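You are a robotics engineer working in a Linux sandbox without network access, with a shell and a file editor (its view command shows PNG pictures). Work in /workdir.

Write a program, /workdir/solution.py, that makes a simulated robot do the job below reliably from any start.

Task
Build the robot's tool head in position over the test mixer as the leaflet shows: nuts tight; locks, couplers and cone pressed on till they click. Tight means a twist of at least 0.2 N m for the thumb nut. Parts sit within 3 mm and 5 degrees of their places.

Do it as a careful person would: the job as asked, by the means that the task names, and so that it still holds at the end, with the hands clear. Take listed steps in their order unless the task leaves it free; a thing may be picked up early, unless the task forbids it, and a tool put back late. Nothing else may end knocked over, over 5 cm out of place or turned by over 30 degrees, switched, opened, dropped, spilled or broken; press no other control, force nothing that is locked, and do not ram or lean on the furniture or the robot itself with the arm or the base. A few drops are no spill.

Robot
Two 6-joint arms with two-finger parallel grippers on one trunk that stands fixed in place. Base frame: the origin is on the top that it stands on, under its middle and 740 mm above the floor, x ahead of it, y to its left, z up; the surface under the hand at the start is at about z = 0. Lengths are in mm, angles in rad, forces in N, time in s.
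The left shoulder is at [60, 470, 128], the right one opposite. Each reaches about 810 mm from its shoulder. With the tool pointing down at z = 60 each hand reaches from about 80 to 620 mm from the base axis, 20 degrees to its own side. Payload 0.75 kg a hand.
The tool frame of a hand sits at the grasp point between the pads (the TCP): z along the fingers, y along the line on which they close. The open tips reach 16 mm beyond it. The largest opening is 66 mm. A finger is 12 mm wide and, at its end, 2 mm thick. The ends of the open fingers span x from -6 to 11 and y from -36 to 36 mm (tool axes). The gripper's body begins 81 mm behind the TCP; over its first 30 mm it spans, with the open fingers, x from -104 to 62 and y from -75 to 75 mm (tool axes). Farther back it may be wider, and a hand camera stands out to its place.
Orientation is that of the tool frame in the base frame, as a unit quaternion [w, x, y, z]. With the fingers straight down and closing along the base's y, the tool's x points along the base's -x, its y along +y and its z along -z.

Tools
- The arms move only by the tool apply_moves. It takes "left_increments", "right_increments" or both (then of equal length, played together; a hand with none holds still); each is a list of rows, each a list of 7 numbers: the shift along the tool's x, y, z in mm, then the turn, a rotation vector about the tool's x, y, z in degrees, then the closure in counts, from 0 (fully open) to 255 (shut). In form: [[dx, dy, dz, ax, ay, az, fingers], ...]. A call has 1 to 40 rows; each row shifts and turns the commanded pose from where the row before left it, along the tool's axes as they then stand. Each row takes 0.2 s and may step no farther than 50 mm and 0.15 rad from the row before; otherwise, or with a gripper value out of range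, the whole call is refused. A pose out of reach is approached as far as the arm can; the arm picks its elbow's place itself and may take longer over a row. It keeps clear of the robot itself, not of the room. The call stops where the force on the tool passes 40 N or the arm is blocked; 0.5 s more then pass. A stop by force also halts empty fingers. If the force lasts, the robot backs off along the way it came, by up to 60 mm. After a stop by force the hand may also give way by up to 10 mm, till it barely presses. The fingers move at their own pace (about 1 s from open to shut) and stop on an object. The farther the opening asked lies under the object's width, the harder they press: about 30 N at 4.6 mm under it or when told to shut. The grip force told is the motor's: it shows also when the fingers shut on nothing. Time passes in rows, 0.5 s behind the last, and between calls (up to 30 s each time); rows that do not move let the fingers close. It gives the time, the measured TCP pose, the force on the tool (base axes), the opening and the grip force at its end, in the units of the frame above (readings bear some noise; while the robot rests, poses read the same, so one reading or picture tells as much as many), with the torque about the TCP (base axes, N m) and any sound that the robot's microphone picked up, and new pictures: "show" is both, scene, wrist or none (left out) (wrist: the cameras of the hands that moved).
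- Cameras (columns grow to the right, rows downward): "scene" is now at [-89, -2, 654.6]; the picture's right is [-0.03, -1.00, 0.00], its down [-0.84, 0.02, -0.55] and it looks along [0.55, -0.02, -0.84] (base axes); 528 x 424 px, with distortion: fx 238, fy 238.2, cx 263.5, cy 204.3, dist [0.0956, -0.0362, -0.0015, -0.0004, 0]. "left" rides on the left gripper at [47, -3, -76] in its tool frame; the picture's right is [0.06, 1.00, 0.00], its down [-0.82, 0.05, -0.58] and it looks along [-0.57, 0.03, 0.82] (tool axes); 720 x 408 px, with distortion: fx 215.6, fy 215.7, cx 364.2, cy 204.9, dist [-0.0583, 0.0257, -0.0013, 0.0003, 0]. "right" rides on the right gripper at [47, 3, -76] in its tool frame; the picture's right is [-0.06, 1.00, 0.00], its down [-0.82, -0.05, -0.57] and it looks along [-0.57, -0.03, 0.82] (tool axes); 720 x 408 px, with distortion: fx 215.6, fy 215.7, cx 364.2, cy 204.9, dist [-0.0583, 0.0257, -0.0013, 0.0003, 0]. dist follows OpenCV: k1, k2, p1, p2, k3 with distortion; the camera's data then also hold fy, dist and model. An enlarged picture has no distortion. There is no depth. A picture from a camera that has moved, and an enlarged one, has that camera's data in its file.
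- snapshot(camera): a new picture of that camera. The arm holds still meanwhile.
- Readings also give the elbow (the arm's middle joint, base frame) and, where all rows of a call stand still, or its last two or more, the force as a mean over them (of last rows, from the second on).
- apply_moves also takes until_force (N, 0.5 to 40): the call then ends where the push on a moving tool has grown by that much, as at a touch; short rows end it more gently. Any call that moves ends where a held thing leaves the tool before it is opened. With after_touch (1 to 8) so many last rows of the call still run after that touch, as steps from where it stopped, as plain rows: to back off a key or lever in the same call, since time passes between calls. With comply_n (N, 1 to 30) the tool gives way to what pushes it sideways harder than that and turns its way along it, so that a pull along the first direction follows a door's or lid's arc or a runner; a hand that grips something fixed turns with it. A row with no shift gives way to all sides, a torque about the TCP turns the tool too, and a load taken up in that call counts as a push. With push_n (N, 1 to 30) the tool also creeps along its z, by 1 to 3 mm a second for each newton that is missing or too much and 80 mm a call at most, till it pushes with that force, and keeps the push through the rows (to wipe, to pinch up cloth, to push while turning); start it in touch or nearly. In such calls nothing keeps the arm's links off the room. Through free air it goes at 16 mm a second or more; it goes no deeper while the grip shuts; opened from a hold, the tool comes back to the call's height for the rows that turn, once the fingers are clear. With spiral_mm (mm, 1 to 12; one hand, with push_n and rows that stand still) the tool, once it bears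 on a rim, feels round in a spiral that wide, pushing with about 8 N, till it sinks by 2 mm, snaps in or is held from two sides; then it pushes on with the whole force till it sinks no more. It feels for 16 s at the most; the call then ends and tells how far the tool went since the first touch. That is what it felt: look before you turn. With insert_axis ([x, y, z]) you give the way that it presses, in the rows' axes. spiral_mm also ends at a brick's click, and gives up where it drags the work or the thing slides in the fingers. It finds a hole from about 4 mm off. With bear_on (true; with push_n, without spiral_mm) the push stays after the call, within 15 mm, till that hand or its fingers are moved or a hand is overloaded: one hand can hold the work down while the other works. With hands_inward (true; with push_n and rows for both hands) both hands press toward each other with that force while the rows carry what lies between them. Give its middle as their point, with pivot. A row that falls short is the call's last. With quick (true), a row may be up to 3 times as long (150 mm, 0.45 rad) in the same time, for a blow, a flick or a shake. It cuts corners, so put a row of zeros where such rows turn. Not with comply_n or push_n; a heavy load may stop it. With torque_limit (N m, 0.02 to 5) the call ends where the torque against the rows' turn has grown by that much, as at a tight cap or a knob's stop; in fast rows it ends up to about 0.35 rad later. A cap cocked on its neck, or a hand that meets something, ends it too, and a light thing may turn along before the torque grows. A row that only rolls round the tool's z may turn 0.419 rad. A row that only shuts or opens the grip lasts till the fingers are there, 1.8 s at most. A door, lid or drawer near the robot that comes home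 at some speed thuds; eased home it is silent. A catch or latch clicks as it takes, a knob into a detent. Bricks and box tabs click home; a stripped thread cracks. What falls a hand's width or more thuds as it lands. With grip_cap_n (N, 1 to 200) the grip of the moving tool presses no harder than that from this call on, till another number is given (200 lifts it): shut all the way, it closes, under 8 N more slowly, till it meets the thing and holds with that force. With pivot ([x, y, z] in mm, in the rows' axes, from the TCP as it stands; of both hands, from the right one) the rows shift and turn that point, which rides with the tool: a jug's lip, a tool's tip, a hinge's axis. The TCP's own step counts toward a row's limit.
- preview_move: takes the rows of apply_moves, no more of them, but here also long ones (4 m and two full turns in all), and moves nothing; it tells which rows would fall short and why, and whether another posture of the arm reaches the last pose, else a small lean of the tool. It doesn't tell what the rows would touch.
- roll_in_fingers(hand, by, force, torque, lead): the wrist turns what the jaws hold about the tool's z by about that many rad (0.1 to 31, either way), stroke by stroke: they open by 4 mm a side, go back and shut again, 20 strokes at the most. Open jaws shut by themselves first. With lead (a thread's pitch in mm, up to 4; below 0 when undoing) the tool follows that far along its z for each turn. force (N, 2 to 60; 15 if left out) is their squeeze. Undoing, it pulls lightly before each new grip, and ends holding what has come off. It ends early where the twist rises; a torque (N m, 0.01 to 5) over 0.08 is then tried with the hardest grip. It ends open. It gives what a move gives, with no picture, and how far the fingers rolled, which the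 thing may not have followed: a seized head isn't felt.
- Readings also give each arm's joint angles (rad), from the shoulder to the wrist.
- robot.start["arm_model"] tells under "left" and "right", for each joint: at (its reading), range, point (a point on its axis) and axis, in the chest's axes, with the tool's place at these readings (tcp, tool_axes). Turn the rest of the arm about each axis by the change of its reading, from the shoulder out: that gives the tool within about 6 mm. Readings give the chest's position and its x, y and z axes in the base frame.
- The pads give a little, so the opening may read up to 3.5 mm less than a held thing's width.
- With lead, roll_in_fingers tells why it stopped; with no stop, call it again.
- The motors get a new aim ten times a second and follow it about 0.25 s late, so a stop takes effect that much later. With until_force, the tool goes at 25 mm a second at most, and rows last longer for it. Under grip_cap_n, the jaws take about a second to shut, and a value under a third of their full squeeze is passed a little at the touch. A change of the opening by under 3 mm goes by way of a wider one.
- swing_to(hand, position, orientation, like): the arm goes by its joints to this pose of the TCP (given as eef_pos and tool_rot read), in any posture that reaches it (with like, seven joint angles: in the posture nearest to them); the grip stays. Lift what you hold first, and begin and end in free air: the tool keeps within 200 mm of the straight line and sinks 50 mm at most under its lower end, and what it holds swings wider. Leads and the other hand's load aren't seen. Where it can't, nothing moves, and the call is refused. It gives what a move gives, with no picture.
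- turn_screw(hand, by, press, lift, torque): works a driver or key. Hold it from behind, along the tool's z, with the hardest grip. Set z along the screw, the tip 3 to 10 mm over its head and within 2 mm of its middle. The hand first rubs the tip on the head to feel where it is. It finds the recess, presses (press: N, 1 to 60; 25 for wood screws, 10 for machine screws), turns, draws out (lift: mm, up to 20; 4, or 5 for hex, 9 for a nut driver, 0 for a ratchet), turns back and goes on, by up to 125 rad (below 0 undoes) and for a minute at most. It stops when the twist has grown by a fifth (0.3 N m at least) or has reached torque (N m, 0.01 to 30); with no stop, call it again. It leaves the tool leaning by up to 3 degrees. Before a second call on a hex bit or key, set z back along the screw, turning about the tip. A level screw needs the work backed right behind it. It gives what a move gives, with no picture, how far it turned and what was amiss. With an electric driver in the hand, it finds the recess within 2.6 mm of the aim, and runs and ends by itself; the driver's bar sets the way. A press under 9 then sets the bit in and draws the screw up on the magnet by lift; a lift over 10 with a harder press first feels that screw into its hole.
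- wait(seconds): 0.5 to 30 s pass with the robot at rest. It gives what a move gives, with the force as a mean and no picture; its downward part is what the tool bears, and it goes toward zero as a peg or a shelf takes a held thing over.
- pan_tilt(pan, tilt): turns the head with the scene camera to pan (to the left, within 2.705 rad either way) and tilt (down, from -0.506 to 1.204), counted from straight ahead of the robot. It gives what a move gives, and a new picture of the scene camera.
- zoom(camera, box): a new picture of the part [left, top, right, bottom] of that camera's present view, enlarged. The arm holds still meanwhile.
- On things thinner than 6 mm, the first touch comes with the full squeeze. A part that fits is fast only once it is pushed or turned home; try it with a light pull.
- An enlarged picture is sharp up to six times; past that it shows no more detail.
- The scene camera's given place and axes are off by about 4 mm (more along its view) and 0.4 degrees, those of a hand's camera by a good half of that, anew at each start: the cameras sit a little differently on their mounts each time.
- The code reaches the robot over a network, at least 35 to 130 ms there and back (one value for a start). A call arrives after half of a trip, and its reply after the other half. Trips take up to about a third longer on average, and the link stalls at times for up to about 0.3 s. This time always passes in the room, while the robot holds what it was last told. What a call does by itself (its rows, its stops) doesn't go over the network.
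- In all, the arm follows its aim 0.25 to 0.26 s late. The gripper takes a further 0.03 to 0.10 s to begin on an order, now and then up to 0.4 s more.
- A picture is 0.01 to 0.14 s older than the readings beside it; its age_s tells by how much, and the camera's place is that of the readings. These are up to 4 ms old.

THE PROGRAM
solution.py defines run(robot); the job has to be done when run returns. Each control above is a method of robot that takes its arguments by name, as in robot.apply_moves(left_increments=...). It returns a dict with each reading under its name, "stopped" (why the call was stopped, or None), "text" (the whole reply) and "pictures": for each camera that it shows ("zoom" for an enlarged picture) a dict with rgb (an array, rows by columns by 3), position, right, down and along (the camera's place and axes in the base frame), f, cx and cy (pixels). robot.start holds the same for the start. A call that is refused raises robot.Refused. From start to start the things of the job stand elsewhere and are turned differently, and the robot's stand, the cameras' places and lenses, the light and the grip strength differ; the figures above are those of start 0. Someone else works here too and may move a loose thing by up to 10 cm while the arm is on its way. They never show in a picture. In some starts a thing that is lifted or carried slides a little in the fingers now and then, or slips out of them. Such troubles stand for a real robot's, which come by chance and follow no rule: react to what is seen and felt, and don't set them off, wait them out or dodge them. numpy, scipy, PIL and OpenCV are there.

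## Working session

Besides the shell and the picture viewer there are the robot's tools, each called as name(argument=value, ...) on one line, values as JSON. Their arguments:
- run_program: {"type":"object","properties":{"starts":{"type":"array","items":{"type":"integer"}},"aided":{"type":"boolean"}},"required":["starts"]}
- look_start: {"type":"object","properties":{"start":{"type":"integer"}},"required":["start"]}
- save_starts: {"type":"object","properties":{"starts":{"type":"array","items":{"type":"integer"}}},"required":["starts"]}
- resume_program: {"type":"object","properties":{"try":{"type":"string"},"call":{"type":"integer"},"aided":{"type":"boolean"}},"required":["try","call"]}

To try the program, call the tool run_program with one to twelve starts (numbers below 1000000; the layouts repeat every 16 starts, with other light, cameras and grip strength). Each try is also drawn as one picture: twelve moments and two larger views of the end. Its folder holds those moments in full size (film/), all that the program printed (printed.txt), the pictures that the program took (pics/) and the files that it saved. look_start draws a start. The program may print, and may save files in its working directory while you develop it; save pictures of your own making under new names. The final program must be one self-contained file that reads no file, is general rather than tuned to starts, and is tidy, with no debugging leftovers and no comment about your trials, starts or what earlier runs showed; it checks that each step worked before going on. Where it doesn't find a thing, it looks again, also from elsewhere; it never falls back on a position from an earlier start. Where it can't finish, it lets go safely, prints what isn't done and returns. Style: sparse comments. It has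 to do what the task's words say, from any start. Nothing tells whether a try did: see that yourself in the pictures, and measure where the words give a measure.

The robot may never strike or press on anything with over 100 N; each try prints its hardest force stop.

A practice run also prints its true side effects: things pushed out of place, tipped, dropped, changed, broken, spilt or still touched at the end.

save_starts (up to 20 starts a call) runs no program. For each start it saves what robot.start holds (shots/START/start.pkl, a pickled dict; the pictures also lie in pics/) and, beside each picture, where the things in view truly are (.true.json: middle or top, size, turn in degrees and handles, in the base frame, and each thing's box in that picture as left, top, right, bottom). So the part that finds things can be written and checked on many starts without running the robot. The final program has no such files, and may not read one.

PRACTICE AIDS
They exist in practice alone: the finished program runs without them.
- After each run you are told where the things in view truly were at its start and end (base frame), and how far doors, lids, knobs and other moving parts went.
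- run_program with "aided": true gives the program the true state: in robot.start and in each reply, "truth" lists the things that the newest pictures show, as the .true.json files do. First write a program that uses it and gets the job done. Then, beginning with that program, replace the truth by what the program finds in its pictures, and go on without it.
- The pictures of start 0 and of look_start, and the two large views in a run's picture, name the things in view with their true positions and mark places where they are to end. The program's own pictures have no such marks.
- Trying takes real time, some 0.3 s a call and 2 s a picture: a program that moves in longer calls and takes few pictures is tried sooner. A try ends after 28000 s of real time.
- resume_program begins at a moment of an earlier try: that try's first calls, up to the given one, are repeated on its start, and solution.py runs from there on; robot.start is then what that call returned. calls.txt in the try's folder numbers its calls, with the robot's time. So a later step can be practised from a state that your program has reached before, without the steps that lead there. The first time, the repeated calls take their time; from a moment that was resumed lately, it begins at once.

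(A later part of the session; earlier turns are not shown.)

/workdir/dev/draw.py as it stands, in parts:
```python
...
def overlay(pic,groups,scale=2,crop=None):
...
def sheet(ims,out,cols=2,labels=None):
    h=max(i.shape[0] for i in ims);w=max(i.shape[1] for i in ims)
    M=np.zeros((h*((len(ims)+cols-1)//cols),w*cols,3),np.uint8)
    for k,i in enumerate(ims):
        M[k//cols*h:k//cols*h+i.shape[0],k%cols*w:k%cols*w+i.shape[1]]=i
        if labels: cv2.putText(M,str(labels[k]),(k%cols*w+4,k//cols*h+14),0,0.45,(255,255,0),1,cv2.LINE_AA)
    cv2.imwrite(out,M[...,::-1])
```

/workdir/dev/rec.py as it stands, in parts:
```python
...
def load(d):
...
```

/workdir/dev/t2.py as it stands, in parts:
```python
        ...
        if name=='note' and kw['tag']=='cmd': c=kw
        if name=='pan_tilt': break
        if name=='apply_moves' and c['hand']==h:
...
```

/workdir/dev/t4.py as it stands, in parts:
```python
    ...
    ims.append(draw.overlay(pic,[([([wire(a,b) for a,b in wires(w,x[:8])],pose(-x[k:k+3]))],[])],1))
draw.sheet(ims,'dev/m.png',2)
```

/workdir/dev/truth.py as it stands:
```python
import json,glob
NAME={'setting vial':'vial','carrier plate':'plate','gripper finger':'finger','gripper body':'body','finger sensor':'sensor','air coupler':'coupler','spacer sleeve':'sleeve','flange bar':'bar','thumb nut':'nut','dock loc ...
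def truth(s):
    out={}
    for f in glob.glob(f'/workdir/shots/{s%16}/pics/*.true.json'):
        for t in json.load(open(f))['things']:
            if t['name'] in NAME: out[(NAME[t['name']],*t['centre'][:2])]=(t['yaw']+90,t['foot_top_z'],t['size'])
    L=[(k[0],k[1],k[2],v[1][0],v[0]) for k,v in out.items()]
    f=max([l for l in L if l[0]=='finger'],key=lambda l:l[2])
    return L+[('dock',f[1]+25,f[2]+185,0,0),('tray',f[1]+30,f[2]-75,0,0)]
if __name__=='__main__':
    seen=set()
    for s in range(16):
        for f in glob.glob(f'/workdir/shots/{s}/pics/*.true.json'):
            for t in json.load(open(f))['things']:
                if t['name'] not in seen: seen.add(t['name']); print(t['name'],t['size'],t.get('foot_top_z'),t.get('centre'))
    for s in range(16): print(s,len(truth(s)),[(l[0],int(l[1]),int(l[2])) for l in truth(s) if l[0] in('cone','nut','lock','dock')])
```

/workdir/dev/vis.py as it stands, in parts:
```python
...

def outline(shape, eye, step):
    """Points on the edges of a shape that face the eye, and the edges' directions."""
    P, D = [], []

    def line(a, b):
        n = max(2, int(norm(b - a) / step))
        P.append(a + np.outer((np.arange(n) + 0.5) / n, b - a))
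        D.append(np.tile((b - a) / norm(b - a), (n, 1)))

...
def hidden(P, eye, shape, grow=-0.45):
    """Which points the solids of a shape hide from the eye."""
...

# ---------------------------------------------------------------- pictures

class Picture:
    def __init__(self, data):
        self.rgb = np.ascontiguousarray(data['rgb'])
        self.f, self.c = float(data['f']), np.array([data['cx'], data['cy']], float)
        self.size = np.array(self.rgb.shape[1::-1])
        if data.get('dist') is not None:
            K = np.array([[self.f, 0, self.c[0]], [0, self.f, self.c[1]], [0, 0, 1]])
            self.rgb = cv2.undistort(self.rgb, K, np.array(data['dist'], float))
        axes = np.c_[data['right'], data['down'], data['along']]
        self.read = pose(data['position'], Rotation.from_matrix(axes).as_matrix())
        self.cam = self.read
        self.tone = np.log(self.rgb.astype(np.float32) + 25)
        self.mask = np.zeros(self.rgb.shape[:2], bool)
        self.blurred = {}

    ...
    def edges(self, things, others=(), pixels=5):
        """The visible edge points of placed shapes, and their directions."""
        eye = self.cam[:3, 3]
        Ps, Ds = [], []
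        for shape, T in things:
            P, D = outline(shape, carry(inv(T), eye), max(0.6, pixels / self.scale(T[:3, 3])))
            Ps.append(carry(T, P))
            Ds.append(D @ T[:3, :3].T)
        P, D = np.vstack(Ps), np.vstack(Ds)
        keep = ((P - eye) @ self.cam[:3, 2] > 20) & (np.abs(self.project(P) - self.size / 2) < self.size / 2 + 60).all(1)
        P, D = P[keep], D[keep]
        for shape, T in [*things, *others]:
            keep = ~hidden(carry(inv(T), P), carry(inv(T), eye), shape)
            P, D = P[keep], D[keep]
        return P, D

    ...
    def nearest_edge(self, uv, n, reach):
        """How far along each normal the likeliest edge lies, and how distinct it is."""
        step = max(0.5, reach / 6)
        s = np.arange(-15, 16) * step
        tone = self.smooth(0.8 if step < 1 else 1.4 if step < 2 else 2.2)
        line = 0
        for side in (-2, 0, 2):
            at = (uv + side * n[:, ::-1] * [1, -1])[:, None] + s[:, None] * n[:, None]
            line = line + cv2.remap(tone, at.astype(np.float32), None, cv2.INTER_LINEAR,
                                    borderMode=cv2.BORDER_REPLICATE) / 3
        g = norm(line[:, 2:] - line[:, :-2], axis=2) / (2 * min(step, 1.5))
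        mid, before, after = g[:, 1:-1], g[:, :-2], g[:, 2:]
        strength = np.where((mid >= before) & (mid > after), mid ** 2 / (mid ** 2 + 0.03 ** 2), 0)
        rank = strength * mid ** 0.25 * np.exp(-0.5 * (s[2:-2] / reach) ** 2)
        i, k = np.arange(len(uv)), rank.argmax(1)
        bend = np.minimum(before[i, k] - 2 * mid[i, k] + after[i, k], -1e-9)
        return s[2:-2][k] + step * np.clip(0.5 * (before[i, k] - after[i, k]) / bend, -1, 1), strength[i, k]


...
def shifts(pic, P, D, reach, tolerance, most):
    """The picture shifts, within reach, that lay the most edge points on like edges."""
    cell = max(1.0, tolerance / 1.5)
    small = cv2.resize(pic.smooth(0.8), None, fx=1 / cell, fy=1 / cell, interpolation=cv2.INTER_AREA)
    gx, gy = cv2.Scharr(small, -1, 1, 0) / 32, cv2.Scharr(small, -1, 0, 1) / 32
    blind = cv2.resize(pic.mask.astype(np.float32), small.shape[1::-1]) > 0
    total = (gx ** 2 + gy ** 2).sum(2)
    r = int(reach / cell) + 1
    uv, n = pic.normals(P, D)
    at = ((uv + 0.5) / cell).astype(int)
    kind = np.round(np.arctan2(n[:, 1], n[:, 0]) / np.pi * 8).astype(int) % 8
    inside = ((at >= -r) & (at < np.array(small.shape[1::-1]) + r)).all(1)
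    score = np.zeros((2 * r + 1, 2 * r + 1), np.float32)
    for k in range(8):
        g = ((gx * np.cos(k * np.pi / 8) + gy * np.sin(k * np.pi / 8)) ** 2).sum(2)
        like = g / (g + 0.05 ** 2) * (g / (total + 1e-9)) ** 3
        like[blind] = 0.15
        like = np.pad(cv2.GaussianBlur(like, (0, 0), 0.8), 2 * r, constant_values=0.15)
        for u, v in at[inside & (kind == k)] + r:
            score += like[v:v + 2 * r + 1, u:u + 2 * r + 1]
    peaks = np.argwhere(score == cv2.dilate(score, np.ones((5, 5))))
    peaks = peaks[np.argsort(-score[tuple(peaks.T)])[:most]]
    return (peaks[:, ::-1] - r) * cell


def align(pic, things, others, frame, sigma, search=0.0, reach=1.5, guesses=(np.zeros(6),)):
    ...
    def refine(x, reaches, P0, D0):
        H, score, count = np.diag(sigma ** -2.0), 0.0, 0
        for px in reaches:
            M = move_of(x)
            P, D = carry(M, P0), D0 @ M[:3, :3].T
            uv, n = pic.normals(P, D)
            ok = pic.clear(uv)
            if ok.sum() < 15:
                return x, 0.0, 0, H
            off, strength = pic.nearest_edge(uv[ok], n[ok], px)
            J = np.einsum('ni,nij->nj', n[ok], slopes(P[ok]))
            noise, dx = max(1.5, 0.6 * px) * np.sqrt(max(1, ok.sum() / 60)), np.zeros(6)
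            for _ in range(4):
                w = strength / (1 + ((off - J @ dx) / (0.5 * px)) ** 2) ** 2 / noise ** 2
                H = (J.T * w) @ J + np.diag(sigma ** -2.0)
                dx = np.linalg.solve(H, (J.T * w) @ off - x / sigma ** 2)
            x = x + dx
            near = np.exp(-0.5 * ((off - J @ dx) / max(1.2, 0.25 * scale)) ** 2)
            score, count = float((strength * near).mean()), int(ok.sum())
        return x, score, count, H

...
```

```bash
mkdir -p /workdir/src; cd /workdir; cat > src/a_geom.py <<'E'
"""Builds the tool head over the test mixer, step by step as the leaflet shows.

Lengths are in mm. Every part has an edge model; the cameras lay these models on their pictures to tell
where the parts are, and the same fits keep a model of each arm's true pose up to date.
"""
import cv2
import numpy as np
from scipy.spatial.transform import Rotation

inv = np.linalg.inv
norm = np.linalg.norm
SIDES = (-1, 1)


class Trouble(Exception):
    """A step did not go as planned."""


# ---------------------------------------------------------------- poses

def pose(p=(0, 0, 0), R=np.eye(3)):
    T = np.eye(4)
    T[:3, :3], T[:3, 3] = R, p
    return T


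def spin(v):
    return cv2.Rodrigues(np.array(v, float))[0]


def turn_of(R):
    return Rotation.from_matrix(R[:3, :3]).as_rotvec()


def about_y(degrees):
    return spin([0, np.radians(degrees), 0])


def about_z(degrees):
    return spin([0, 0, np.radians(degrees)])


def yaw_of(T):
    return np.degrees(np.arctan2(T[1, 0] - T[0, 1], T[0, 0] + T[1, 1]))


def tilt_of(T):
    return np.degrees(np.arccos(np.clip(T[2, 2], -1, 1)))


def twist(v):
    return pose(v[:3], spin(v[3:]))


def twist_of(T):
    return np.r_[T[:3, 3], turn_of(T)]


def carry(T, P):
    return np.asarray(P, float) @ T[:3, :3].T + T[:3, 3]


def raised(T, dz):
    return pose((0, 0, dz)) @ T


def between(A, B, share):
    return pose(A[:3, 3] + share * (B[:3, 3] - A[:3, 3]), A[:3, :3] @ spin(share * turn_of(inv(A) @ B)))


def spread(mm, degrees):
    """The covariance of a pose that may be off by so much along and about its axes."""
    return np.diag(np.r_[np.broadcast_to(mm, 3), np.radians(np.broadcast_to(degrees, 3))] ** 2 + 1e-10)


# ---------------------------------------------------------------- shapes

def block(x, y, sx, sy, z0, z1, soft=0.0):
    return 'block', np.array([x, y, (z0 + z1) / 2]), np.array([sx, sy, z1 - z0]) / 2, soft


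def rod(x, y, d, z0, z1, top=None, soft=0.0):
    return 'rod', np.array([x, y, (z0 + z1) / 2]), np.array([d, top or d, z1 - z0]) / 2, soft


def ring(x, y, d, z):
    return 'ring', np.array([x, y, z], float), np.array([d, d, 0]) / 2, 0.0


def patch(x, y, z, sx, sy, sz=0):
    return 'patch', np.array([x, y, z], float), np.array([sx, sy, sz]) / 2, 0.0


def wire(a, b):
    return 'wire', (np.array(a) + b) / 2, (np.array(b) - a) / 2, 0.0


def hulls(shape):
    """The corner points of each solid of a shape."""
    a = np.linspace(0, 2 * np.pi, 16, endpoint=False)
    for kind, c, h, _ in shape:
        if kind == 'block':
            yield c + h * [(i, j, k) for i in SIDES for j in SIDES for k in SIDES]
        elif kind == 'rod':
            yield c + np.vstack([np.c_[r * np.cos(a), r * np.sin(a), 0 * a + z] for r, z in ((h[0], -h[2]), (h[1], h[2]))])

E
python3 - <<'E'
s=open('/workdir/dev/vis.py').read()
a=s[s.index('def outline('):s.index('# ---------------------------------------------------------------- pictures')]
open('/workdir/src/a_geom.py','a').write('\n'+a.rstrip()+'\n')
E
cat > src/b_vision.py <<'E'
from a_geom import *  #dev


# ---------------------------------------------------------------- pictures

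class Picture:
    def __init__(self, data):
        self.rgb = np.ascontiguousarray(data['rgb'])
        self.f, self.c = float(data['f']), np.array([data['cx'], data['cy']], float)
        self.size = np.array(self.rgb.shape[1::-1])
        axes = np.c_[data['right'], data['down'], data['along']]
        self.cam = pose(data['position'], Rotation.from_matrix(axes).as_matrix())
        self.tone = np.log(self.rgb.astype(np.float32) + 25)
        self.mask = np.zeros(self.rgb.shape[:2], bool)
        self.blurred = {}

    def smooth(self, sigma):
        if sigma not in self.blurred:
            self.blurred[sigma] = cv2.GaussianBlur(self.tone, (0, 0), sigma)
        return self.blurred[sigma]

    def project(self, P):
        Q = carry(inv(self.cam), P)
        return self.f * Q[..., :2] / np.maximum(Q[..., 2:], 1) + self.c

    def on_level(self, uv, z):
        d = self.cam[:3, :3] @ np.r_[(np.asarray(uv) - self.c) / self.f, 1]
        return self.cam[:3, 3] + d * (z - self.cam[2, 3]) / d[2]

    def scale(self, p):
        return self.f / norm(p - self.cam[:3, 3])

    def clear(self, uv, margin=3):
        ok = ((uv > margin) & (uv < self.size - 1 - margin)).all(1)
        u, v = uv[ok].round().astype(int).T
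        ok[ok] = ~self.mask[v, u]
        return ok

    def covered(self, solids, grow):
        """The pixels that convex solids cover, each given by its corner points."""
        out = np.zeros(self.mask.shape, np.uint8)
        for P in solids:
            uv = np.clip(self.project(P), -9000, 9000)
            cv2.fillConvexPoly(out, cv2.convexHull(uv.round().astype(np.int32)), 1)
        return cv2.dilate(out, disc(grow)) > 0

    def edges(self, things, others=(), pixels=5):
        """The visible edge points of placed shapes, and their directions."""
        eye = self.cam[:3, 3]
        Ps, Ds = [], []
        for shape, T in things:
            P, D = outline(shape, carry(inv(T), eye), max(0.6, pixels / self.scale(T[:3, 3])))
            Ps.append(carry(T, P))
            Ds.append(D @ T[:3, :3].T)
        P, D = np.vstack(Ps), np.vstack(Ds)
        keep = (P - eye) @ self.cam[:3, 2] > 20
        keep &= (np.abs(self.project(P) - self.size / 2) < self.size / 2 + 60).all(1)
        P, D = P[keep], D[keep]
        for shape, T in [*things, *others]:
            keep = ~hidden(carry(inv(T), P), carry(inv(T), eye), shape)
            P, D = P[keep], D[keep]
        return P, D

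    def normals(self, P, D):
        uv = self.project(P)
        t = self.project(P + 0.1 * D) - uv
        t /= norm(t, axis=1, keepdims=True) + 1e-9
        return uv, np.c_[-t[:, 1], t[:, 0]]

    def nearest_edge(self, uv, n, reach):
        """How far along each normal the likeliest edge lies, and how distinct it is."""
        step = max(0.5, reach / 6)
        s = np.arange(-15, 16) * step
        tone = self.smooth(0.8 if step < 1 else 1.4 if step < 2 else 2.2)
        line = 0
        for side in (-2, 0, 2):
            at = (uv + side * n[:, ::-1] * [1, -1])[:, None] + s[:, None] * n[:, None]
            line = line + cv2.remap(tone, at.astype(np.float32), None, cv2.INTER_LINEAR,
                                    borderMode=cv2.BORDER_REPLICATE) / 3
        g = norm(line[:, 2:] - line[:, :-2], axis=2) / (2 * min(step, 1.5))
        mid, before, after = g[:, 1:-1], g[:, :-2], g[:, 2:]
        strength = np.where((mid >= before) & (mid > after), mid ** 2 / (mid ** 2 + 0.03 ** 2), 0)
        rank = strength * mid ** 0.25 * np.exp(-0.5 * (s[2:-2] / reach) ** 2)
        i, k = np.arange(len(uv)), rank.argmax(1)
        bend = np.minimum(before[i, k] - 2 * mid[i, k] + after[i, k], -1e-9)
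        return s[2:-2][k] + step * np.clip(0.5 * (before[i, k] - after[i, k]) / bend, -1, 1), strength[i, k]


def disc(radius):
    return cv2.getStructuringElement(cv2.MORPH_ELLIPSE, (2 * int(radius) + 1,) * 2)


def shifts(pic, P, D, reach, tolerance, most):
    """The picture shifts, within reach, that lay the most edge points on like edges."""
    cell = max(1.0, tolerance / 1.5)
    small = cv2.resize(pic.smooth(0.8), None, fx=1 / cell, fy=1 / cell, interpolation=cv2.INTER_AREA)
    gx, gy = cv2.Scharr(small, -1, 1, 0) / 32, cv2.Scharr(small, -1, 0, 1) / 32
    blind = cv2.resize(pic.mask.astype(np.float32), small.shape[1::-1]) > 0
    total = (gx ** 2 + gy ** 2).sum(2)
    r = int(reach / cell) + 1
    uv, n = pic.normals(P, D)
    at = ((uv + 0.5) / cell).astype(int)
    kind = np.round(np.arctan2(n[:, 1], n[:, 0]) / np.pi * 8).astype(int) % 8
    inside = ((at >= -r) & (at < np.array(small.shape[1::-1]) + r)).all(1)
    score = np.zeros((2 * r + 1, 2 * r + 1), np.float32)
    for k in range(8):
        g = ((gx * np.cos(k * np.pi / 8) + gy * np.sin(k * np.pi / 8)) ** 2).sum(2)
        like = g / (g + 0.05 ** 2) * (g / (total + 1e-9)) ** 3
        like[blind] = 0.15
        like = np.pad(cv2.GaussianBlur(like, (0, 0), 0.8), 2 * r, constant_values=0.15)
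        for u, v in at[inside & (kind == k)] + r:
            score += like[v:v + 2 * r + 1, u:u + 2 * r + 1]
    peaks = np.argwhere(score == cv2.dilate(score, np.ones((5, 5))))
    peaks = peaks[np.argsort(-score[tuple(peaks.T)])[:most]]
    return (peaks[:, ::-1] - r) * cell


class Fit:
    """The rigid move that lays the edges of placed shapes on a picture.

    prior is the covariance of that move in the axes of frame; search and reach are in mm.
    """

    def __init__(self, pic, things, others, frame, prior, search=0.0, reach=1.5, guesses=(np.zeros(6),)):
        self.pic, self.frame, self.stiffness = pic, frame, inv(prior)
        self.x, self.score, self.count, self.cov, self.move = np.zeros(6), 0.0, 0, prior, np.eye(4)
        P, D = pic.edges(things, others)
        if len(P) < 15:
            return
        self.scale = pic.scale(np.median(P, 0))
        starts = list(guesses)
        for x in guesses if search else ():
            M = self.move_of(x)
            A = self.slopes(carry(M, P)).mean(0)
            gain = prior @ A.T @ inv(A @ prior @ A.T + np.eye(2))
            found = shifts(pic, carry(M, P), D @ M[:3, :3].T, search * self.scale, reach * self.scale, 3)
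            starts += [x + gain @ shift for shift in found]
        fine = max(1.5, 0.3 * self.scale)
        ladder = np.geomspace(max(reach * self.scale, fine), fine, 7)
        thin = slice(None, None, len(P) // 350 + 1)
        tried = [self.refine(x, ladder, P[thin], D[thin]) for x in starts]
        most = max(t[2] for t in tried) or 1
        x = max(tried, key=lambda t: t[1] * (t[2] / most) ** 0.5 * np.exp(-0.01 * t[0] @ self.stiffness @ t[0]))[0]
        M = self.move_of(x)
        P, D = pic.edges([(shape, M @ T) for shape, T in things], others)
        self.x, self.score, self.count, H = self.refine(x, [1.5 * fine, fine, fine], carry(inv(M), P), D @ M[:3, :3])
        self.cov, self.move = inv(H), self.move_of(self.x)

    def move_of(self, x):
        return self.frame @ twist(x) @ inv(self.frame)

    def slopes(self, P):
        pic = self.pic
        Q = carry(inv(pic.cam), P)
        A = np.zeros((len(P), 2, 3))
        A[:, 0, 0] = A[:, 1, 1] = 1
        A[:, :, 2] = -Q[:, :2] / Q[:, 2:]
        A = (A * (pic.f / Q[:, 2])[:, None, None]) @ (pic.cam[:3, :3].T @ self.frame[:3, :3])
        return np.concatenate([A, np.cross(carry(inv(self.frame), P)[:, None], A)], 2)

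    def refine(self, x, reaches, points, directions):
        H, score, count = self.stiffness, 0.0, 0
        for px in reaches:
            M = self.move_of(x)
            P = carry(M, points)
            uv, n = self.pic.normals(P, directions @ M[:3, :3].T)
            ok = self.pic.clear(uv)
            if ok.sum() < 15:
                return x, 0.0, 0, H
            off, strength = self.pic.nearest_edge(uv[ok], n[ok], px)
            J = np.einsum('ni,nij->nj', n[ok], self.slopes(P[ok]))
            noise, dx = max(1.5, 0.6 * px) * np.sqrt(max(1, ok.sum() / 60)), np.zeros(6)
            for _ in range(4):
                w = strength / (1 + ((off - J @ dx) / (0.5 * px)) ** 2) ** 2 / noise ** 2
                H = (J.T * w) @ J + self.stiffness
                dx = np.linalg.solve(H, (J.T * w) @ off - self.stiffness @ x)
            x = x + dx
            near = np.exp(-0.5 * ((off - J @ dx) / max(1.2, 0.25 * self.scale)) ** 2)
            score, count = float((strength * near).mean()), int(ok.sum())
        return x, score, count, H


class Camera:
    """Takes undistorted pictures of a part of a camera's view."""

    def __init__(self, robot, name):
        data = robot.start['pictures'][name]
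        self.robot, self.name = robot, name
        self.lens = np.array([[data['f'], 0, data['cx']], [0, data['f'], data['cy']], [0, 0, 1]])
        self.dist = np.array(data['dist'] if data.get('dist') is not None else np.zeros(5), float)
        self.size = np.array(np.shape(data['rgb'])[1::-1], float)

    def take(self, points=None, closest=6.0):
        """points are in the camera's axes; the picture is enlarged as far as they stay in it."""
        low, high = np.zeros(2), self.size
        if points is not None:
            rays = np.c_[np.clip(points[:, :2] / np.maximum(points[:, 2:], 1), -1.6, 1.6), np.ones(len(points))]
            uv = cv2.projectPoints(rays, np.zeros(3), np.zeros(3), self.lens, self.dist)[0][:, 0]
            low, high = np.clip(uv.min(0), 0, self.size), np.clip(uv.max(0), 0, self.size)
        span = self.size * max(((high - low) / self.size).max(), 1 / closest)
        corner = np.clip((low + high - span) / 2, 0, self.size - span)
        box = [int(v) for v in np.r_[corner, corner + span].round()]
        return Picture(self.robot.zoom(camera=self.name, box=box)['pictures']['zoom'])
E
cat > src/c_parts.py <<'E'
from b_vision import *  #dev


# ---------------------------------------------------------------- parts

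# Paints as lightness, warmth and purpleness against the mat, with their tolerances.
YELLOW = (0.15, 1.75, -0.58), (0.25, 0.4, 0.18)
RED = (-0.33, 1.5, 0.55), (0.35, 0.4, 0.2)
BRASS = (-0.22, 1.55, -0.35), (0.25, 0.35, 0.15)
TAN = (-0.1, 1.1, -0.17), (0.35, 0.25, 0.1)
ORANGE = (-0.1, 1.7, 0.02), (0.3, 0.4, 0.2)
BLUE = (-0.05, -0.8, -0.05), (0.35, 0.35, 0.18)
BLACK = (-1.17, 0.28, 0.0), (0.3, 0.3, 0.18)
STEEL = (0.28, 0.38, 0.01), (0.22, 0.15, 0.1)
SLATE = (-0.37, 0.33, 0.01), (0.22, 0.13, 0.1)
CREAM = (0.52, 0.5, -0.02), (0.2, 0.17, 0.1)


class Kind:
    """A kind of part, in its own axes: x ahead, y along its length, z up from its foot.

    face: the size and height of its most telling painted face; ways: in how many turns about z it looks the
    same (0: round); width and tips: how wide it is where it is gripped, and how far down the fingertips go;
    entry: how far above its seat it first meets its mate.
    """

    def __init__(self, name, shape, face, paint, ways, width=0.0, tips=0.0, entry=0.0, sunk=0.0, fastens=None):
        self.name, self.shape, self.face, self.paint, self.ways = name, shape, face, paint, ways
        self.width, self.tips, self.entry, self.sunk, self.fastens = width, tips, entry, sunk, fastens
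        self.corners = np.vstack(list(hulls(shape)))
        self.height = self.corners[:, 2].max()
        self.radius = norm(self.corners[:, :2], axis=1).max()


def screws(x, y, z):
    return [ring(i * x, j * y, d, z - dz) for i in SIDES for j in SIDES for d, dz in ((7, 1), (2.5, 0))]


POST_TOP, PIN_TOP, CUP_TOP, CUP_FLOOR = 93.3, 116, 48, 20
PINS, STUDS, SLOTS = 82, 48, 23.5
SENSOR_PORTS, AIR_PORTS = (21.8, 20), (-21.1, 20)

DOCK = Kind('dock', [
    block(0, 0, 120, 220, 0, 9.5, 1), block(0, 0, 62, 64.5, 9.5, 15, 1), block(-43.6, 0, 25.4, 68.4, 9.5, 42.7, 1.5),
    rod(0, 0, 50.4, 15, CUP_TOP), ring(0, 0, 37.2, CUP_TOP), *screws(53, 103, 12),
    *(block(0, s * PINS, 40, 22, 9.5, POST_TOP, 1) for s in SIDES),
    *(rod(0, s * PINS, 8, POST_TOP, PIN_TOP, soft=2) for s in SIDES)], (120, 220, 9.5), SLATE, 1)
TRAY = Kind('tray', [
    block(0, 0, 120.4, 200.4, 0, 5.8, 1), block(0, 15, 90, 160, 5.8, 19.7), *screws(53, 93, 7.8)],
    (120, 200, 6), CREAM, 1)
VIAL = Kind('setting vial', [
    rod(0, 0, 31, 0, 36), rod(0, 0, 31, 36, 44), rod(0, 0, 31, 44, 53), rod(0, 0, 35, 53, 62, soft=1)],
    (35, 35, 62), YELLOW, 0, width=35, tips=50, entry=CUP_TOP - CUP_FLOOR)
PLATE = Kind('carrier plate', [
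    block(0, 0, 52, 192, 0, 10), *(ring(0, s * PINS, 8.7, 10) for s in SIDES),
    *(rod(0, s * STUDS, 5.9, 10, 86, soft=1.5) for s in SIDES), *(patch(0, s * SLOTS, 10, 16.8, 9) for s in SIDES)],
    (52, 192, 10), STEEL, 2, width=52, tips=2, entry=PIN_TOP - POST_TOP)
FINGER = Kind('gripper finger', [block(0, 0, 28, 14, 46, 57, 1), block(0, 0, 15.6, 7.7, 0, 46)],
              (28, 14, 57), TAN, 2, width=28, tips=48, entry=46, sunk=13.7)
LOCK = Kind('dock lock', [rod(0, 0, 18, 0, 18, soft=1.5)],
            (18, 18, 18), RED, 0, width=18, tips=6, entry=PIN_TOP - POST_TOP - 10, fastens='click')
BODY = Kind('gripper body', [
    block(0, 0, 60, 120, 14, 34), patch(-30, 0, 23.3, 0, 70, 16),
    *(block(0, s * STUDS, 52, 24, 0, 14) for s in SIDES), *(ring(0, s * STUDS, 7, 34) for s in SIDES),
    *(ring(SENSOR_PORTS[0], s * SENSOR_PORTS[1], d, 34) for s in SIDES for d in (16, 12.2)),
    *(ring(AIR_PORTS[0], s * AIR_PORTS[1], d, 34) for s in SIDES for d in (12, 8.1))],
    (60, 120, 34), STEEL, 1, width=60, tips=21, entry=76)
SENSOR = Kind('finger sensor', [rod(0, 0, 14, 14, 33, soft=1.5), ring(0, 0, 7.2, 33), rod(0, 0, 11.5, 0, 14)],
              (14, 14, 33), ORANGE, 0, width=14, tips=21, entry=14, sunk=13.7)
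COUPLER = Kind('air coupler', [
    rod(0, 0, 15, 8.2, 15.6, soft=0.5), rod(0, 0, 13.8, 15.6, 27, soft=1.5), ring(0, 0, 5.2, 27), rod(0, 0, 7, 0, 8.2)],
    (14, 14, 27), BLUE, 0, width=14, tips=17, entry=8.2, sunk=7.7, fastens='click')
SLEEVE = Kind('spacer sleeve', [rod(0, 0, 18, 0, 20), ring(0, 0, 7.5, 20)],
              (18, 18, 20), BLACK, 0, width=18, tips=8, entry=42)
BAR = Kind('flange bar', [
    block(0, 0, 24, 124, 0, 8), *(ring(0, s * STUDS, 7.1, 8) for s in SIDES), rod(0, 0, 12, 8, 20, top=9.5)],
    (24, 124, 8), BLACK, 2, width=24, tips=1.5, entry=22)
NUT = Kind('thumb nut', [rod(0, 0, 25.5, 3.5, 14, soft=1), ring(0, 0, 6.5, 14), ring(0, 0, 24, 14)],
           (25, 25, 14), BRASS, 0, width=26, tips=2.5, entry=14, fastens='thread')
CONE = Kind('changer cone', [
    rod(0, 0, 38, 0, 6), rod(0, 0, 38, 6, 10), rod(0, 0, 38, 10, 16, soft=1), rod(0, 0, 21, 16, 32, top=15, soft=1)],
    (38, 38, 16), STEEL, 0, width=38, tips=5, entry=12, fastens='click')
TRAY_TOP = 19.7


class Thing:
    def __init__(self, kind, T):
        self.kind, self.T = kind, T
        self.cov = spread((3, 3, 0), (0, 0, 1.5 if kind.ways else 0))
        self.fitted = False

    @property
    def placed(self):
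        return self.kind.shape, self.T

    @property
    def solids(self):
        return [carry(self.T, P) for P in hulls(self.kind.shape)]

    @property
    def middle(self):
        return carry(self.T, (0, 0, self.kind.height / 2))
E
cat > src/d_survey.py <<'E'
from c_parts import *  #dev


# ---------------------------------------------------------------- finding things

class TopView(Picture):
    """Pictures from one place, redrawn as if the camera looked straight down: a pixel is 1 mm of the table."""

    def __init__(self, pictures, low, high):
        eye = pictures[0].cam[:3, 3]
        self.low = np.array(low, float)
        x, y = np.mgrid[low[0]:high[0], low[1]:high[1]]
        table = np.dstack([x, y, 0 * x])
        rgb, seen = np.zeros((*x.shape, 3), np.uint8), np.zeros(x.shape, bool)
        for pic in pictures:
            at = pic.project(table).astype(np.float32)
            valid = cv2.remap(np.pad(~pic.mask[2:-2, 2:-2], 2).astype(np.uint8), at, None, cv2.INTER_NEAREST) > 0
            rgb[valid] = cv2.remap(pic.rgb, at, None, cv2.INTER_LINEAR)[valid]
            seen |= valid
        super().__init__(dict(rgb=rgb, f=eye[2], cx=eye[1] - low[1], cy=eye[0] - low[0], position=eye,
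                              right=(0, 1, 0), down=(1, 0, 0), along=(0, 0, -1)))
        self.mask = cv2.dilate((~seen).astype(np.uint8), disc(2)) > 0
        tones = self.tone[::4, ::4][seen[::4, ::4]]
        blueness = tones[:, 2] - tones[:, 0]
        mat = np.median(tones[blueness > np.percentile(blueness, 85) - 0.1], 0)
        self.colour = cv2.transform(self.tone - mat, np.array([[1 / 3, 1 / 3, 1 / 3], [1, 0, -1], [0.5, -1, 0.5]]))

    def painted(self, paint):
        return np.exp(-0.5 * (((self.colour - np.float32(paint[0])) / np.float32(paint[1])) ** 2).sum(2) ** 2 / 6)

    def bare(self):
        """Where the mat shows, lit or in shadow."""
        light, warmth, purple = cv2.split(cv2.blur(self.colour, (3, 3)))
        return (light > -0.75) & (light < 0.3) & (np.abs(warmth) < 0.2) & (np.abs(purple) < 0.15)

    def likely(self, kind, foot, known, within):
        """The poses in which the kind's face covers the most of its paint and has the least of it around."""
        sx, sy, z = kind.face
        free = ~self.covered([P for t in known if t.kind is not TRAY or not kind.sunk for P in t.solids], 1)
        like = cv2.resize(self.painted(kind.paint) * (free & ~self.mask), None, fx=0.5, fy=0.5,
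                          interpolation=cv2.INTER_AREA)
        grow = self.f / (self.f - foot - z) / 2
        v, u = np.mgrid[-1:1:1j * (int((kind.radius + 12) * grow) * 2 + 1)].reshape(-1, 1), None
        v = v * (len(v) // 2) / grow
        u = v.T
        best, best_yaw = np.full(like.shape, -1, np.float32), np.zeros(like.shape)
        for yaw in np.radians(np.arange(-90, 90, 6) if kind.ways else [0]):
            a, b = v * np.cos(yaw) + u * np.sin(yaw), u * np.cos(yaw) - v * np.sin(yaw)
            beyond = np.maximum(abs(a) - sx / 2, abs(b) - sy / 2) if kind.ways else np.hypot(a, b) - sx / 2
            inner, outer = beyond < 0, (beyond > 2) & (beyond < 9)
            score = cv2.filter2D(like, -1, np.float32(inner / inner.sum() - outer / outer.sum()))
            best_yaw[score > best] = np.degrees(yaw)
            best = np.maximum(best, score)
        peaks = np.argwhere((best == cv2.dilate(best, np.ones((9, 9)))) & (best > 0.15))
        found = [(self.on_level(2 * at[::-1] + 0.5, foot + z), best_yaw[tuple(at)], best[tuple(at)]) for at in peaks]
        found = sorted((f for f in found if within(f[0])), key=lambda f: -f[2])[:4]
        return [(pose((*p[:2], foot), about_z(yaw)), score) for p, yaw, score in found if score > 0.5 * found[0][2]]

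    def find(self, kind, known, within, foot=0.0):
        """The pose of an upright part of this kind that is none of the known things, or None."""
        best, least = None, 0.2
        for T, paint in self.likely(kind, foot, known, within):
            for turn in (0, 180) if kind.ways == 1 else (0,):
                guess = T @ pose(R=about_z(turn))
                fit = Fit(self, [(kind.shape, guess)], [t.placed for t in known], guess,
                          spread((6, 6, 0), (0, 0, 6 if kind.ways else 0)), reach=5 if kind.ways else 3)
                LOG.append((kind.name, guess[:2, 3], paint, fit.score))  #dev
                if fit.score > 0.45 and fit.score ** 2 * paint ** 0.5 > least:
                    best, least = fit.move @ guess, fit.score ** 2 * paint ** 0.5
        return best

    def strangers(self, known):
        """The height that unknown things may have at each pixel's place, from how far their images stretch."""
        other = ~self.bare() & ~self.mask & ~self.covered([P for t in known for P in t.solids], 6)
        other = cv2.morphologyEx(other.astype(np.uint8), cv2.MORPH_OPEN, disc(3))
        other = cv2.morphologyEx(other, cv2.MORPH_CLOSE, disc(5))
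        radii = np.arange(200, 1300)
        angles = np.radians(np.arange(-50, 50, 0.1))[:, None]
        at = np.dstack([self.c[0] + radii * np.sin(angles), self.c[1] + radii * np.cos(angles)])
        rays = cv2.remap(other, at.astype(np.float32), None, cv2.INTER_NEAREST) > 0
        end = np.minimum.accumulate(np.where(rays, radii[-1], radii)[:, ::-1], 1)[:, ::-1]
        tall = np.float32(rays * (self.f * (1 - radii / end) + 5))
        v, u = np.mgrid[:self.size[1], :self.size[0]] - self.c[::-1, None, None]
        at = np.dstack([np.hypot(u, v) - radii[0], (np.degrees(np.arctan2(u, v)) + 50) / 0.1])
        return cv2.remap(tall, at.astype(np.float32), None, cv2.INTER_NEAREST)
LOG = []  #dev
E
cat > dev/u1.py <<'E'
import sys,time; sys.path[:0]=['dev','src']
import rec,draw
from d_survey import *
from truth import truth
np.set_printoptions(linewidth=200,suppress=True,precision=1)
KN=dict(dock=DOCK,tray=TRAY,vial=VIAL,plate=PLATE,finger=FINGER,lock=LOCK,body=BODY,sensor=SENSOR,coupler=COUPLER,sleeve=SLEEVE,bar=BAR,nut=NUT,cone=CONE)
def und(p):
    p=rec.rgb(p)
    if p.get('dist') is not None:
        K=np.array([[p['f'],0,p['cx']],[0,p['f'],p['cy']],[0,0,1]]); p['rgb']=cv2.undistort(p['rgb'],K,np.array(p['dist']))
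    return Picture(p)
def survey(d):
    pics=[und(list(r['pictures'].values())[0]) for n,kw,r in rec.load(d) if n in('zoom','pan_tilt')]
    top=TopView(pics[:4],(-20,-760),(900,700)); known=[]
    table=lambda p:20<p[0]<620 and abs(p[1])<660 and norm([p[0]-60,abs(p[1])-470])>112
    for k in (DOCK,TRAY,FINGER,FINGER,SENSOR,SENSOR,COUPLER,COUPLER,PLATE,BODY,BAR,VIAL,CONE,LOCK,LOCK,NUT,NUT,SLEEVE,SLEEVE):
        T=top.find(k,known,(lambda p:norm(p[:2]-known[1].T[:2,3])<110) if k.sunk else table,TRAY_TOP-k.sunk if k.sunk else 0)
        if T is None: print('missing',k.name)
        else: known.append(Thing(k,T))
    return top,known
if __name__=='__main__':
  ims=[]
  for d in sys.argv[1:]:
    s=int(d.split('start')[1]); t0=time.time(); LOG.clear(); top,known=survey(d); tr=truth(s); out=[]
    for t in known:
        c=[(norm(t.T[:2,3]-l[1:3]),l) for l in tr if KN[l[0]] is t.kind]
        if c: e,l=min(c); out.append(f"{l[0][:3]}{t.T[:2,3]-l[1:3]}"+(f"{yaw_of(t.T)-l[4]:.0f}" if t.kind.ways else ''))
    print(s,round(time.time()-t0,1),' '.join(out))
    if len(sys.argv)<4: print([(n[-6:],int(p[0]),int(p[1]),round(float(a),2),round(b,2)) for n,p,a,b in LOG])
    H=top.strangers(known); im=draw.overlay(top,[([t.placed for t in known],[])],1); im[...,0]=np.where(H>0,100+H/2,im[...,0]); ims.append(cv2.resize(im[::-1,::-1],None,fx=.55,fy=.55,interpolation=cv2.INTER_AREA))
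  draw.sheet(ims[:6],'dev/m.png',2)
E
python3 dev/u1.py runs/011_start5; python3 dev/u1.py runs/011_start{0,1,2,3,4,6,7}
```

```text
missing finger sensor
missing finger sensor
5 18.6 doc[ 3. -4.]0 tra[ 3.  -3.5]0 fin[ 2.8 -3.3]1 fin[ 3.  -3.2]1 cou[0.1 0.7] cou[-0.3  0.4] pla[ 1.4 -5.4]-0 bod[ 2.8 -5.1]-0 bar[ 0.2 -5.7]-0 via[-2.4 -3.8] loc[ 1.7 -3.2] loc[ 150.5 -328.9] nut[ 3.3 -3.6] nut[ 2.3 -2.9] sle[ -9.2 -13.2] sle[ 1.  -6.5]
[('dock', 290, -153, 0.7, 0.82), ('dock', 290, -153, 0.7, 0.71), ('dock', 290, -188, 0.46, 0.34), ('dock', 290, -188, 0.46, 0.29), ('dock', 290, -200, 0.42, 0.35), ('dock', 290, -200, 0.42, 0.3), ('dock', 332, -101, 0.36, 0.28), ('dock', 332, -101, 0.36, 0.27), ('tray', 296, -413, 0.77, 0.78), ('tray', 296, -413, 0.77, 0.65), ('tray', 296, -427, 0.68, 0.5), ('tray', 296, -427, 0.68, 0.51), ('tray', 296, -455, 0.5, 0.47), ('tray', 296, -455, 0.5, 0.46), ('tray', 604, -326, 0.49, 0.4), ('tray', 604, -326, 0.49, 0.41), ('finger', 264, -335, 0.83, 0.92), ('finger', 264, -389, 0.83, 0.88), ('finger', 264, -389, 0.83, 0.88), ('sensor', 318, -385, 0.74, 0.3), ('sensor', 318, -330, 0.73, 0.26), ('sensor', 318, -385, 0.74, 0.3), ('sensor', 318, -330, 0.73, 0.26), ('oupler', 265, -454, 0.75, 0.66), ('oupler', 324, -454, 0.74, 0.58), ('oupler', 324, -454, 0.74, 0.58), (' plate', 341, 89, 0.82, 0.9), (' plate', 412, 557, 0.49, 0.2), (' plate', 320, 16, 0.46, 0.43), (' plate', 343, 626, 0.45, 0.34), ('r body', 211, 146, 0.85, 0.82), ('r body', 211, 146, 0.85, 0.75), ('r body', 361, 540, 0.48, 0.2), ('r body', 361, 540, 0.48, 0.18), ('r body', 219, 104, 0.47, 0.46), ('r body', 219, 104, 0.47, 0.43), ('r body', 202, 188, 0.47, 0.41), ('r body', 202, 188, 0.47, 0.39), ('ge bar', 503, 103, 0.84, 0.79), ('ge bar', 473, 158, 0.46, 0.35), ('g vial', 377, -57, 0.92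, 0.72), ('r cone', 404, -516, 0.68, 0.75), ('r cone', 552, -621, 0.42, 0.44), ('r cone', 329, 542, 0.4, 0.37), ('r cone', 568, -547, 0.36, 0.44), ('k lock', 381, -293, 0.81, 0.89), ('k lock', 528, -619, 0.41, 0.61), ('k lock', 528, -619, 0.41, 0.61), ('k lock', 552, -522, 0.4, 0.41), ('mb nut', 247, -543, 0.85, 0.89), ('mb nut', 399, -582, 0.81, 0.85), ('mb nut', 399, -582, 0.81, 0.85), ('mb nut', 589, 106, 0.42, 0.27), ('sleeve', 435, 192, 0.79, 0.42), ('sleeve', 354, 289, 0.77, 0.53), ('sleeve', 61, -590, 0.44, 0.33), ('sleeve', 36, -34, 0.41, 0.45), ('sleeve', 435, 192, 0.79, 0.42), ('sleeve', 366, 297, 0.45, 0.91), ('sleeve', 61, -590, 0.44, 0.33), ('sleeve', 36, -34, 0.41, 0.45)]
missing finger sensor
missing finger sensor
missing spacer sleeve
0 18.0 doc[-2.2  4.7]0 tra[-2.3  6.3]0 fin[-2.8  6.3]-1 fin[-2.8  6.7]-1 cou[-5.9 10.6] cou[-6.6 10.3] pla[-3.3  2.6]-0 bod[-2.9  2.9]0 bar[-7.   2.8]-3 via[-4.2  2.8] loc[-4.2  5.8] loc[-4.6  7.3] nut[-2.7  7.7] nut[-3.7  8.3] sle[-8.7 -8.5]
missing finger sensor
missing finger sensor
1 15.4 doc[6.4 2.6]-0 tra[5.3 3.1]-0 fin[5.1 3.4]-3 fin[4.9 3.6]1 cou[1.5 7.6] cou[0.6 7.3] pla[6.9 2.3]-0 bod[7.1 2.7]-0 bar[4.9 2.8]3 via[3.7 2.2] loc[5.3 2.5] loc[4.5 2.3] nut[4.3 4. ] nut[4.4 4.2] sle[-0.8 -6.8] sle[-202.4 -349.8]
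missing finger sensor
missing finger sensor
missing dock lock
2 16.3 doc[2.2 0.4]0 tra[ 4.4 -0.2]0 fin[ 3.9 -0.4]2 fin[ 3.6 -0.3]2 cou[0.9 3.4] cou[0.7 3.9] pla[0.3 2.1]0 bod[-0.8  0.3]1 bar[1.  2.4]0 via[-3.  -0.2] loc[4.3 1.7] nut[ 5.3 -0.9] nut[5.2 0.3] sle[-9.9 -8.8] sle[-11.3  -4.1]
missing finger sensor
missing finger sensor
missing spacer sleeve
missing spacer sleeve
3 16.9 doc[-3.8  0.6]0 tra[-3.5  2. ]0 fin[-3.8  2.1]1 fin[-3.8  2.5]1 cou[-6.7  6.4] cou[-8.4  7.2] pla[-4.7 -1. ]-0 bod[-2.7 -0.9]0 bar[-6.6 -0.4]0 via[-7.8 -1.2] loc[-5.5  2.9] loc[-10.5   4.3] nut[-3.4  2.5] nut[-3.2  2.5]
missing finger sensor
missing finger sensor
4 17.1 doc[-0.8  7.1]0 tra[1.  8.2]0 fin[0.8 7.8]-2 fin[0.5 7.4]-1 cou[-1.7 12. ] cou[-2.3 12.3] pla[-2.5  8. ]0 bod[-3.1  5.7]1 bar[-2.7  9.2]0 via[-5.6  7.3] loc[-1.3  8.5] loc[-0.1  9.4] nut[ 1.  10.2] nut[1.5 7. ] sle[-12.7  -1.1] sle[-11.   -2.2]
missing finger sensor
missing finger sensor
missing dock lock
missing spacer sleeve
6 18.1 doc[-0.5  6.7]-0 tra[-0.8  7.9]0 fin[-1.1  8.1]1 fin[-1.2  7.7]-0 cou[-4.1 12. ] cou[-5.1 12.2] pla[-1.  6.]-0 bod[-0.5  5.9]-0 bar[-4.2  5.6]-3 via[-3.4  5.1] loc[-2.7  7.6] nut[-1.2  9.3] nut[-1.3  9. ] sle[-7.4 -5.4]
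missing finger sensor
missing finger sensor
missing spacer sleeve
missing spacer sleeve
7 17.7 doc[-0.8  1.6]0 tra[-0.3  1.4]0 fin[-0.6  1.5]1 fin[-0.6  1.4]0 cou[-3.6  5.1] cou[-4.1  5.3] pla[-1.1  1.9]0 bod[-1.7  1.8]-0 bar[-1.5  2.5]-0 via[-4.6  2.2] loc[-0.8  2.1] loc[-0.2  2.1] nut[-0.5  1.3] nut[-0.6  1.7]
```

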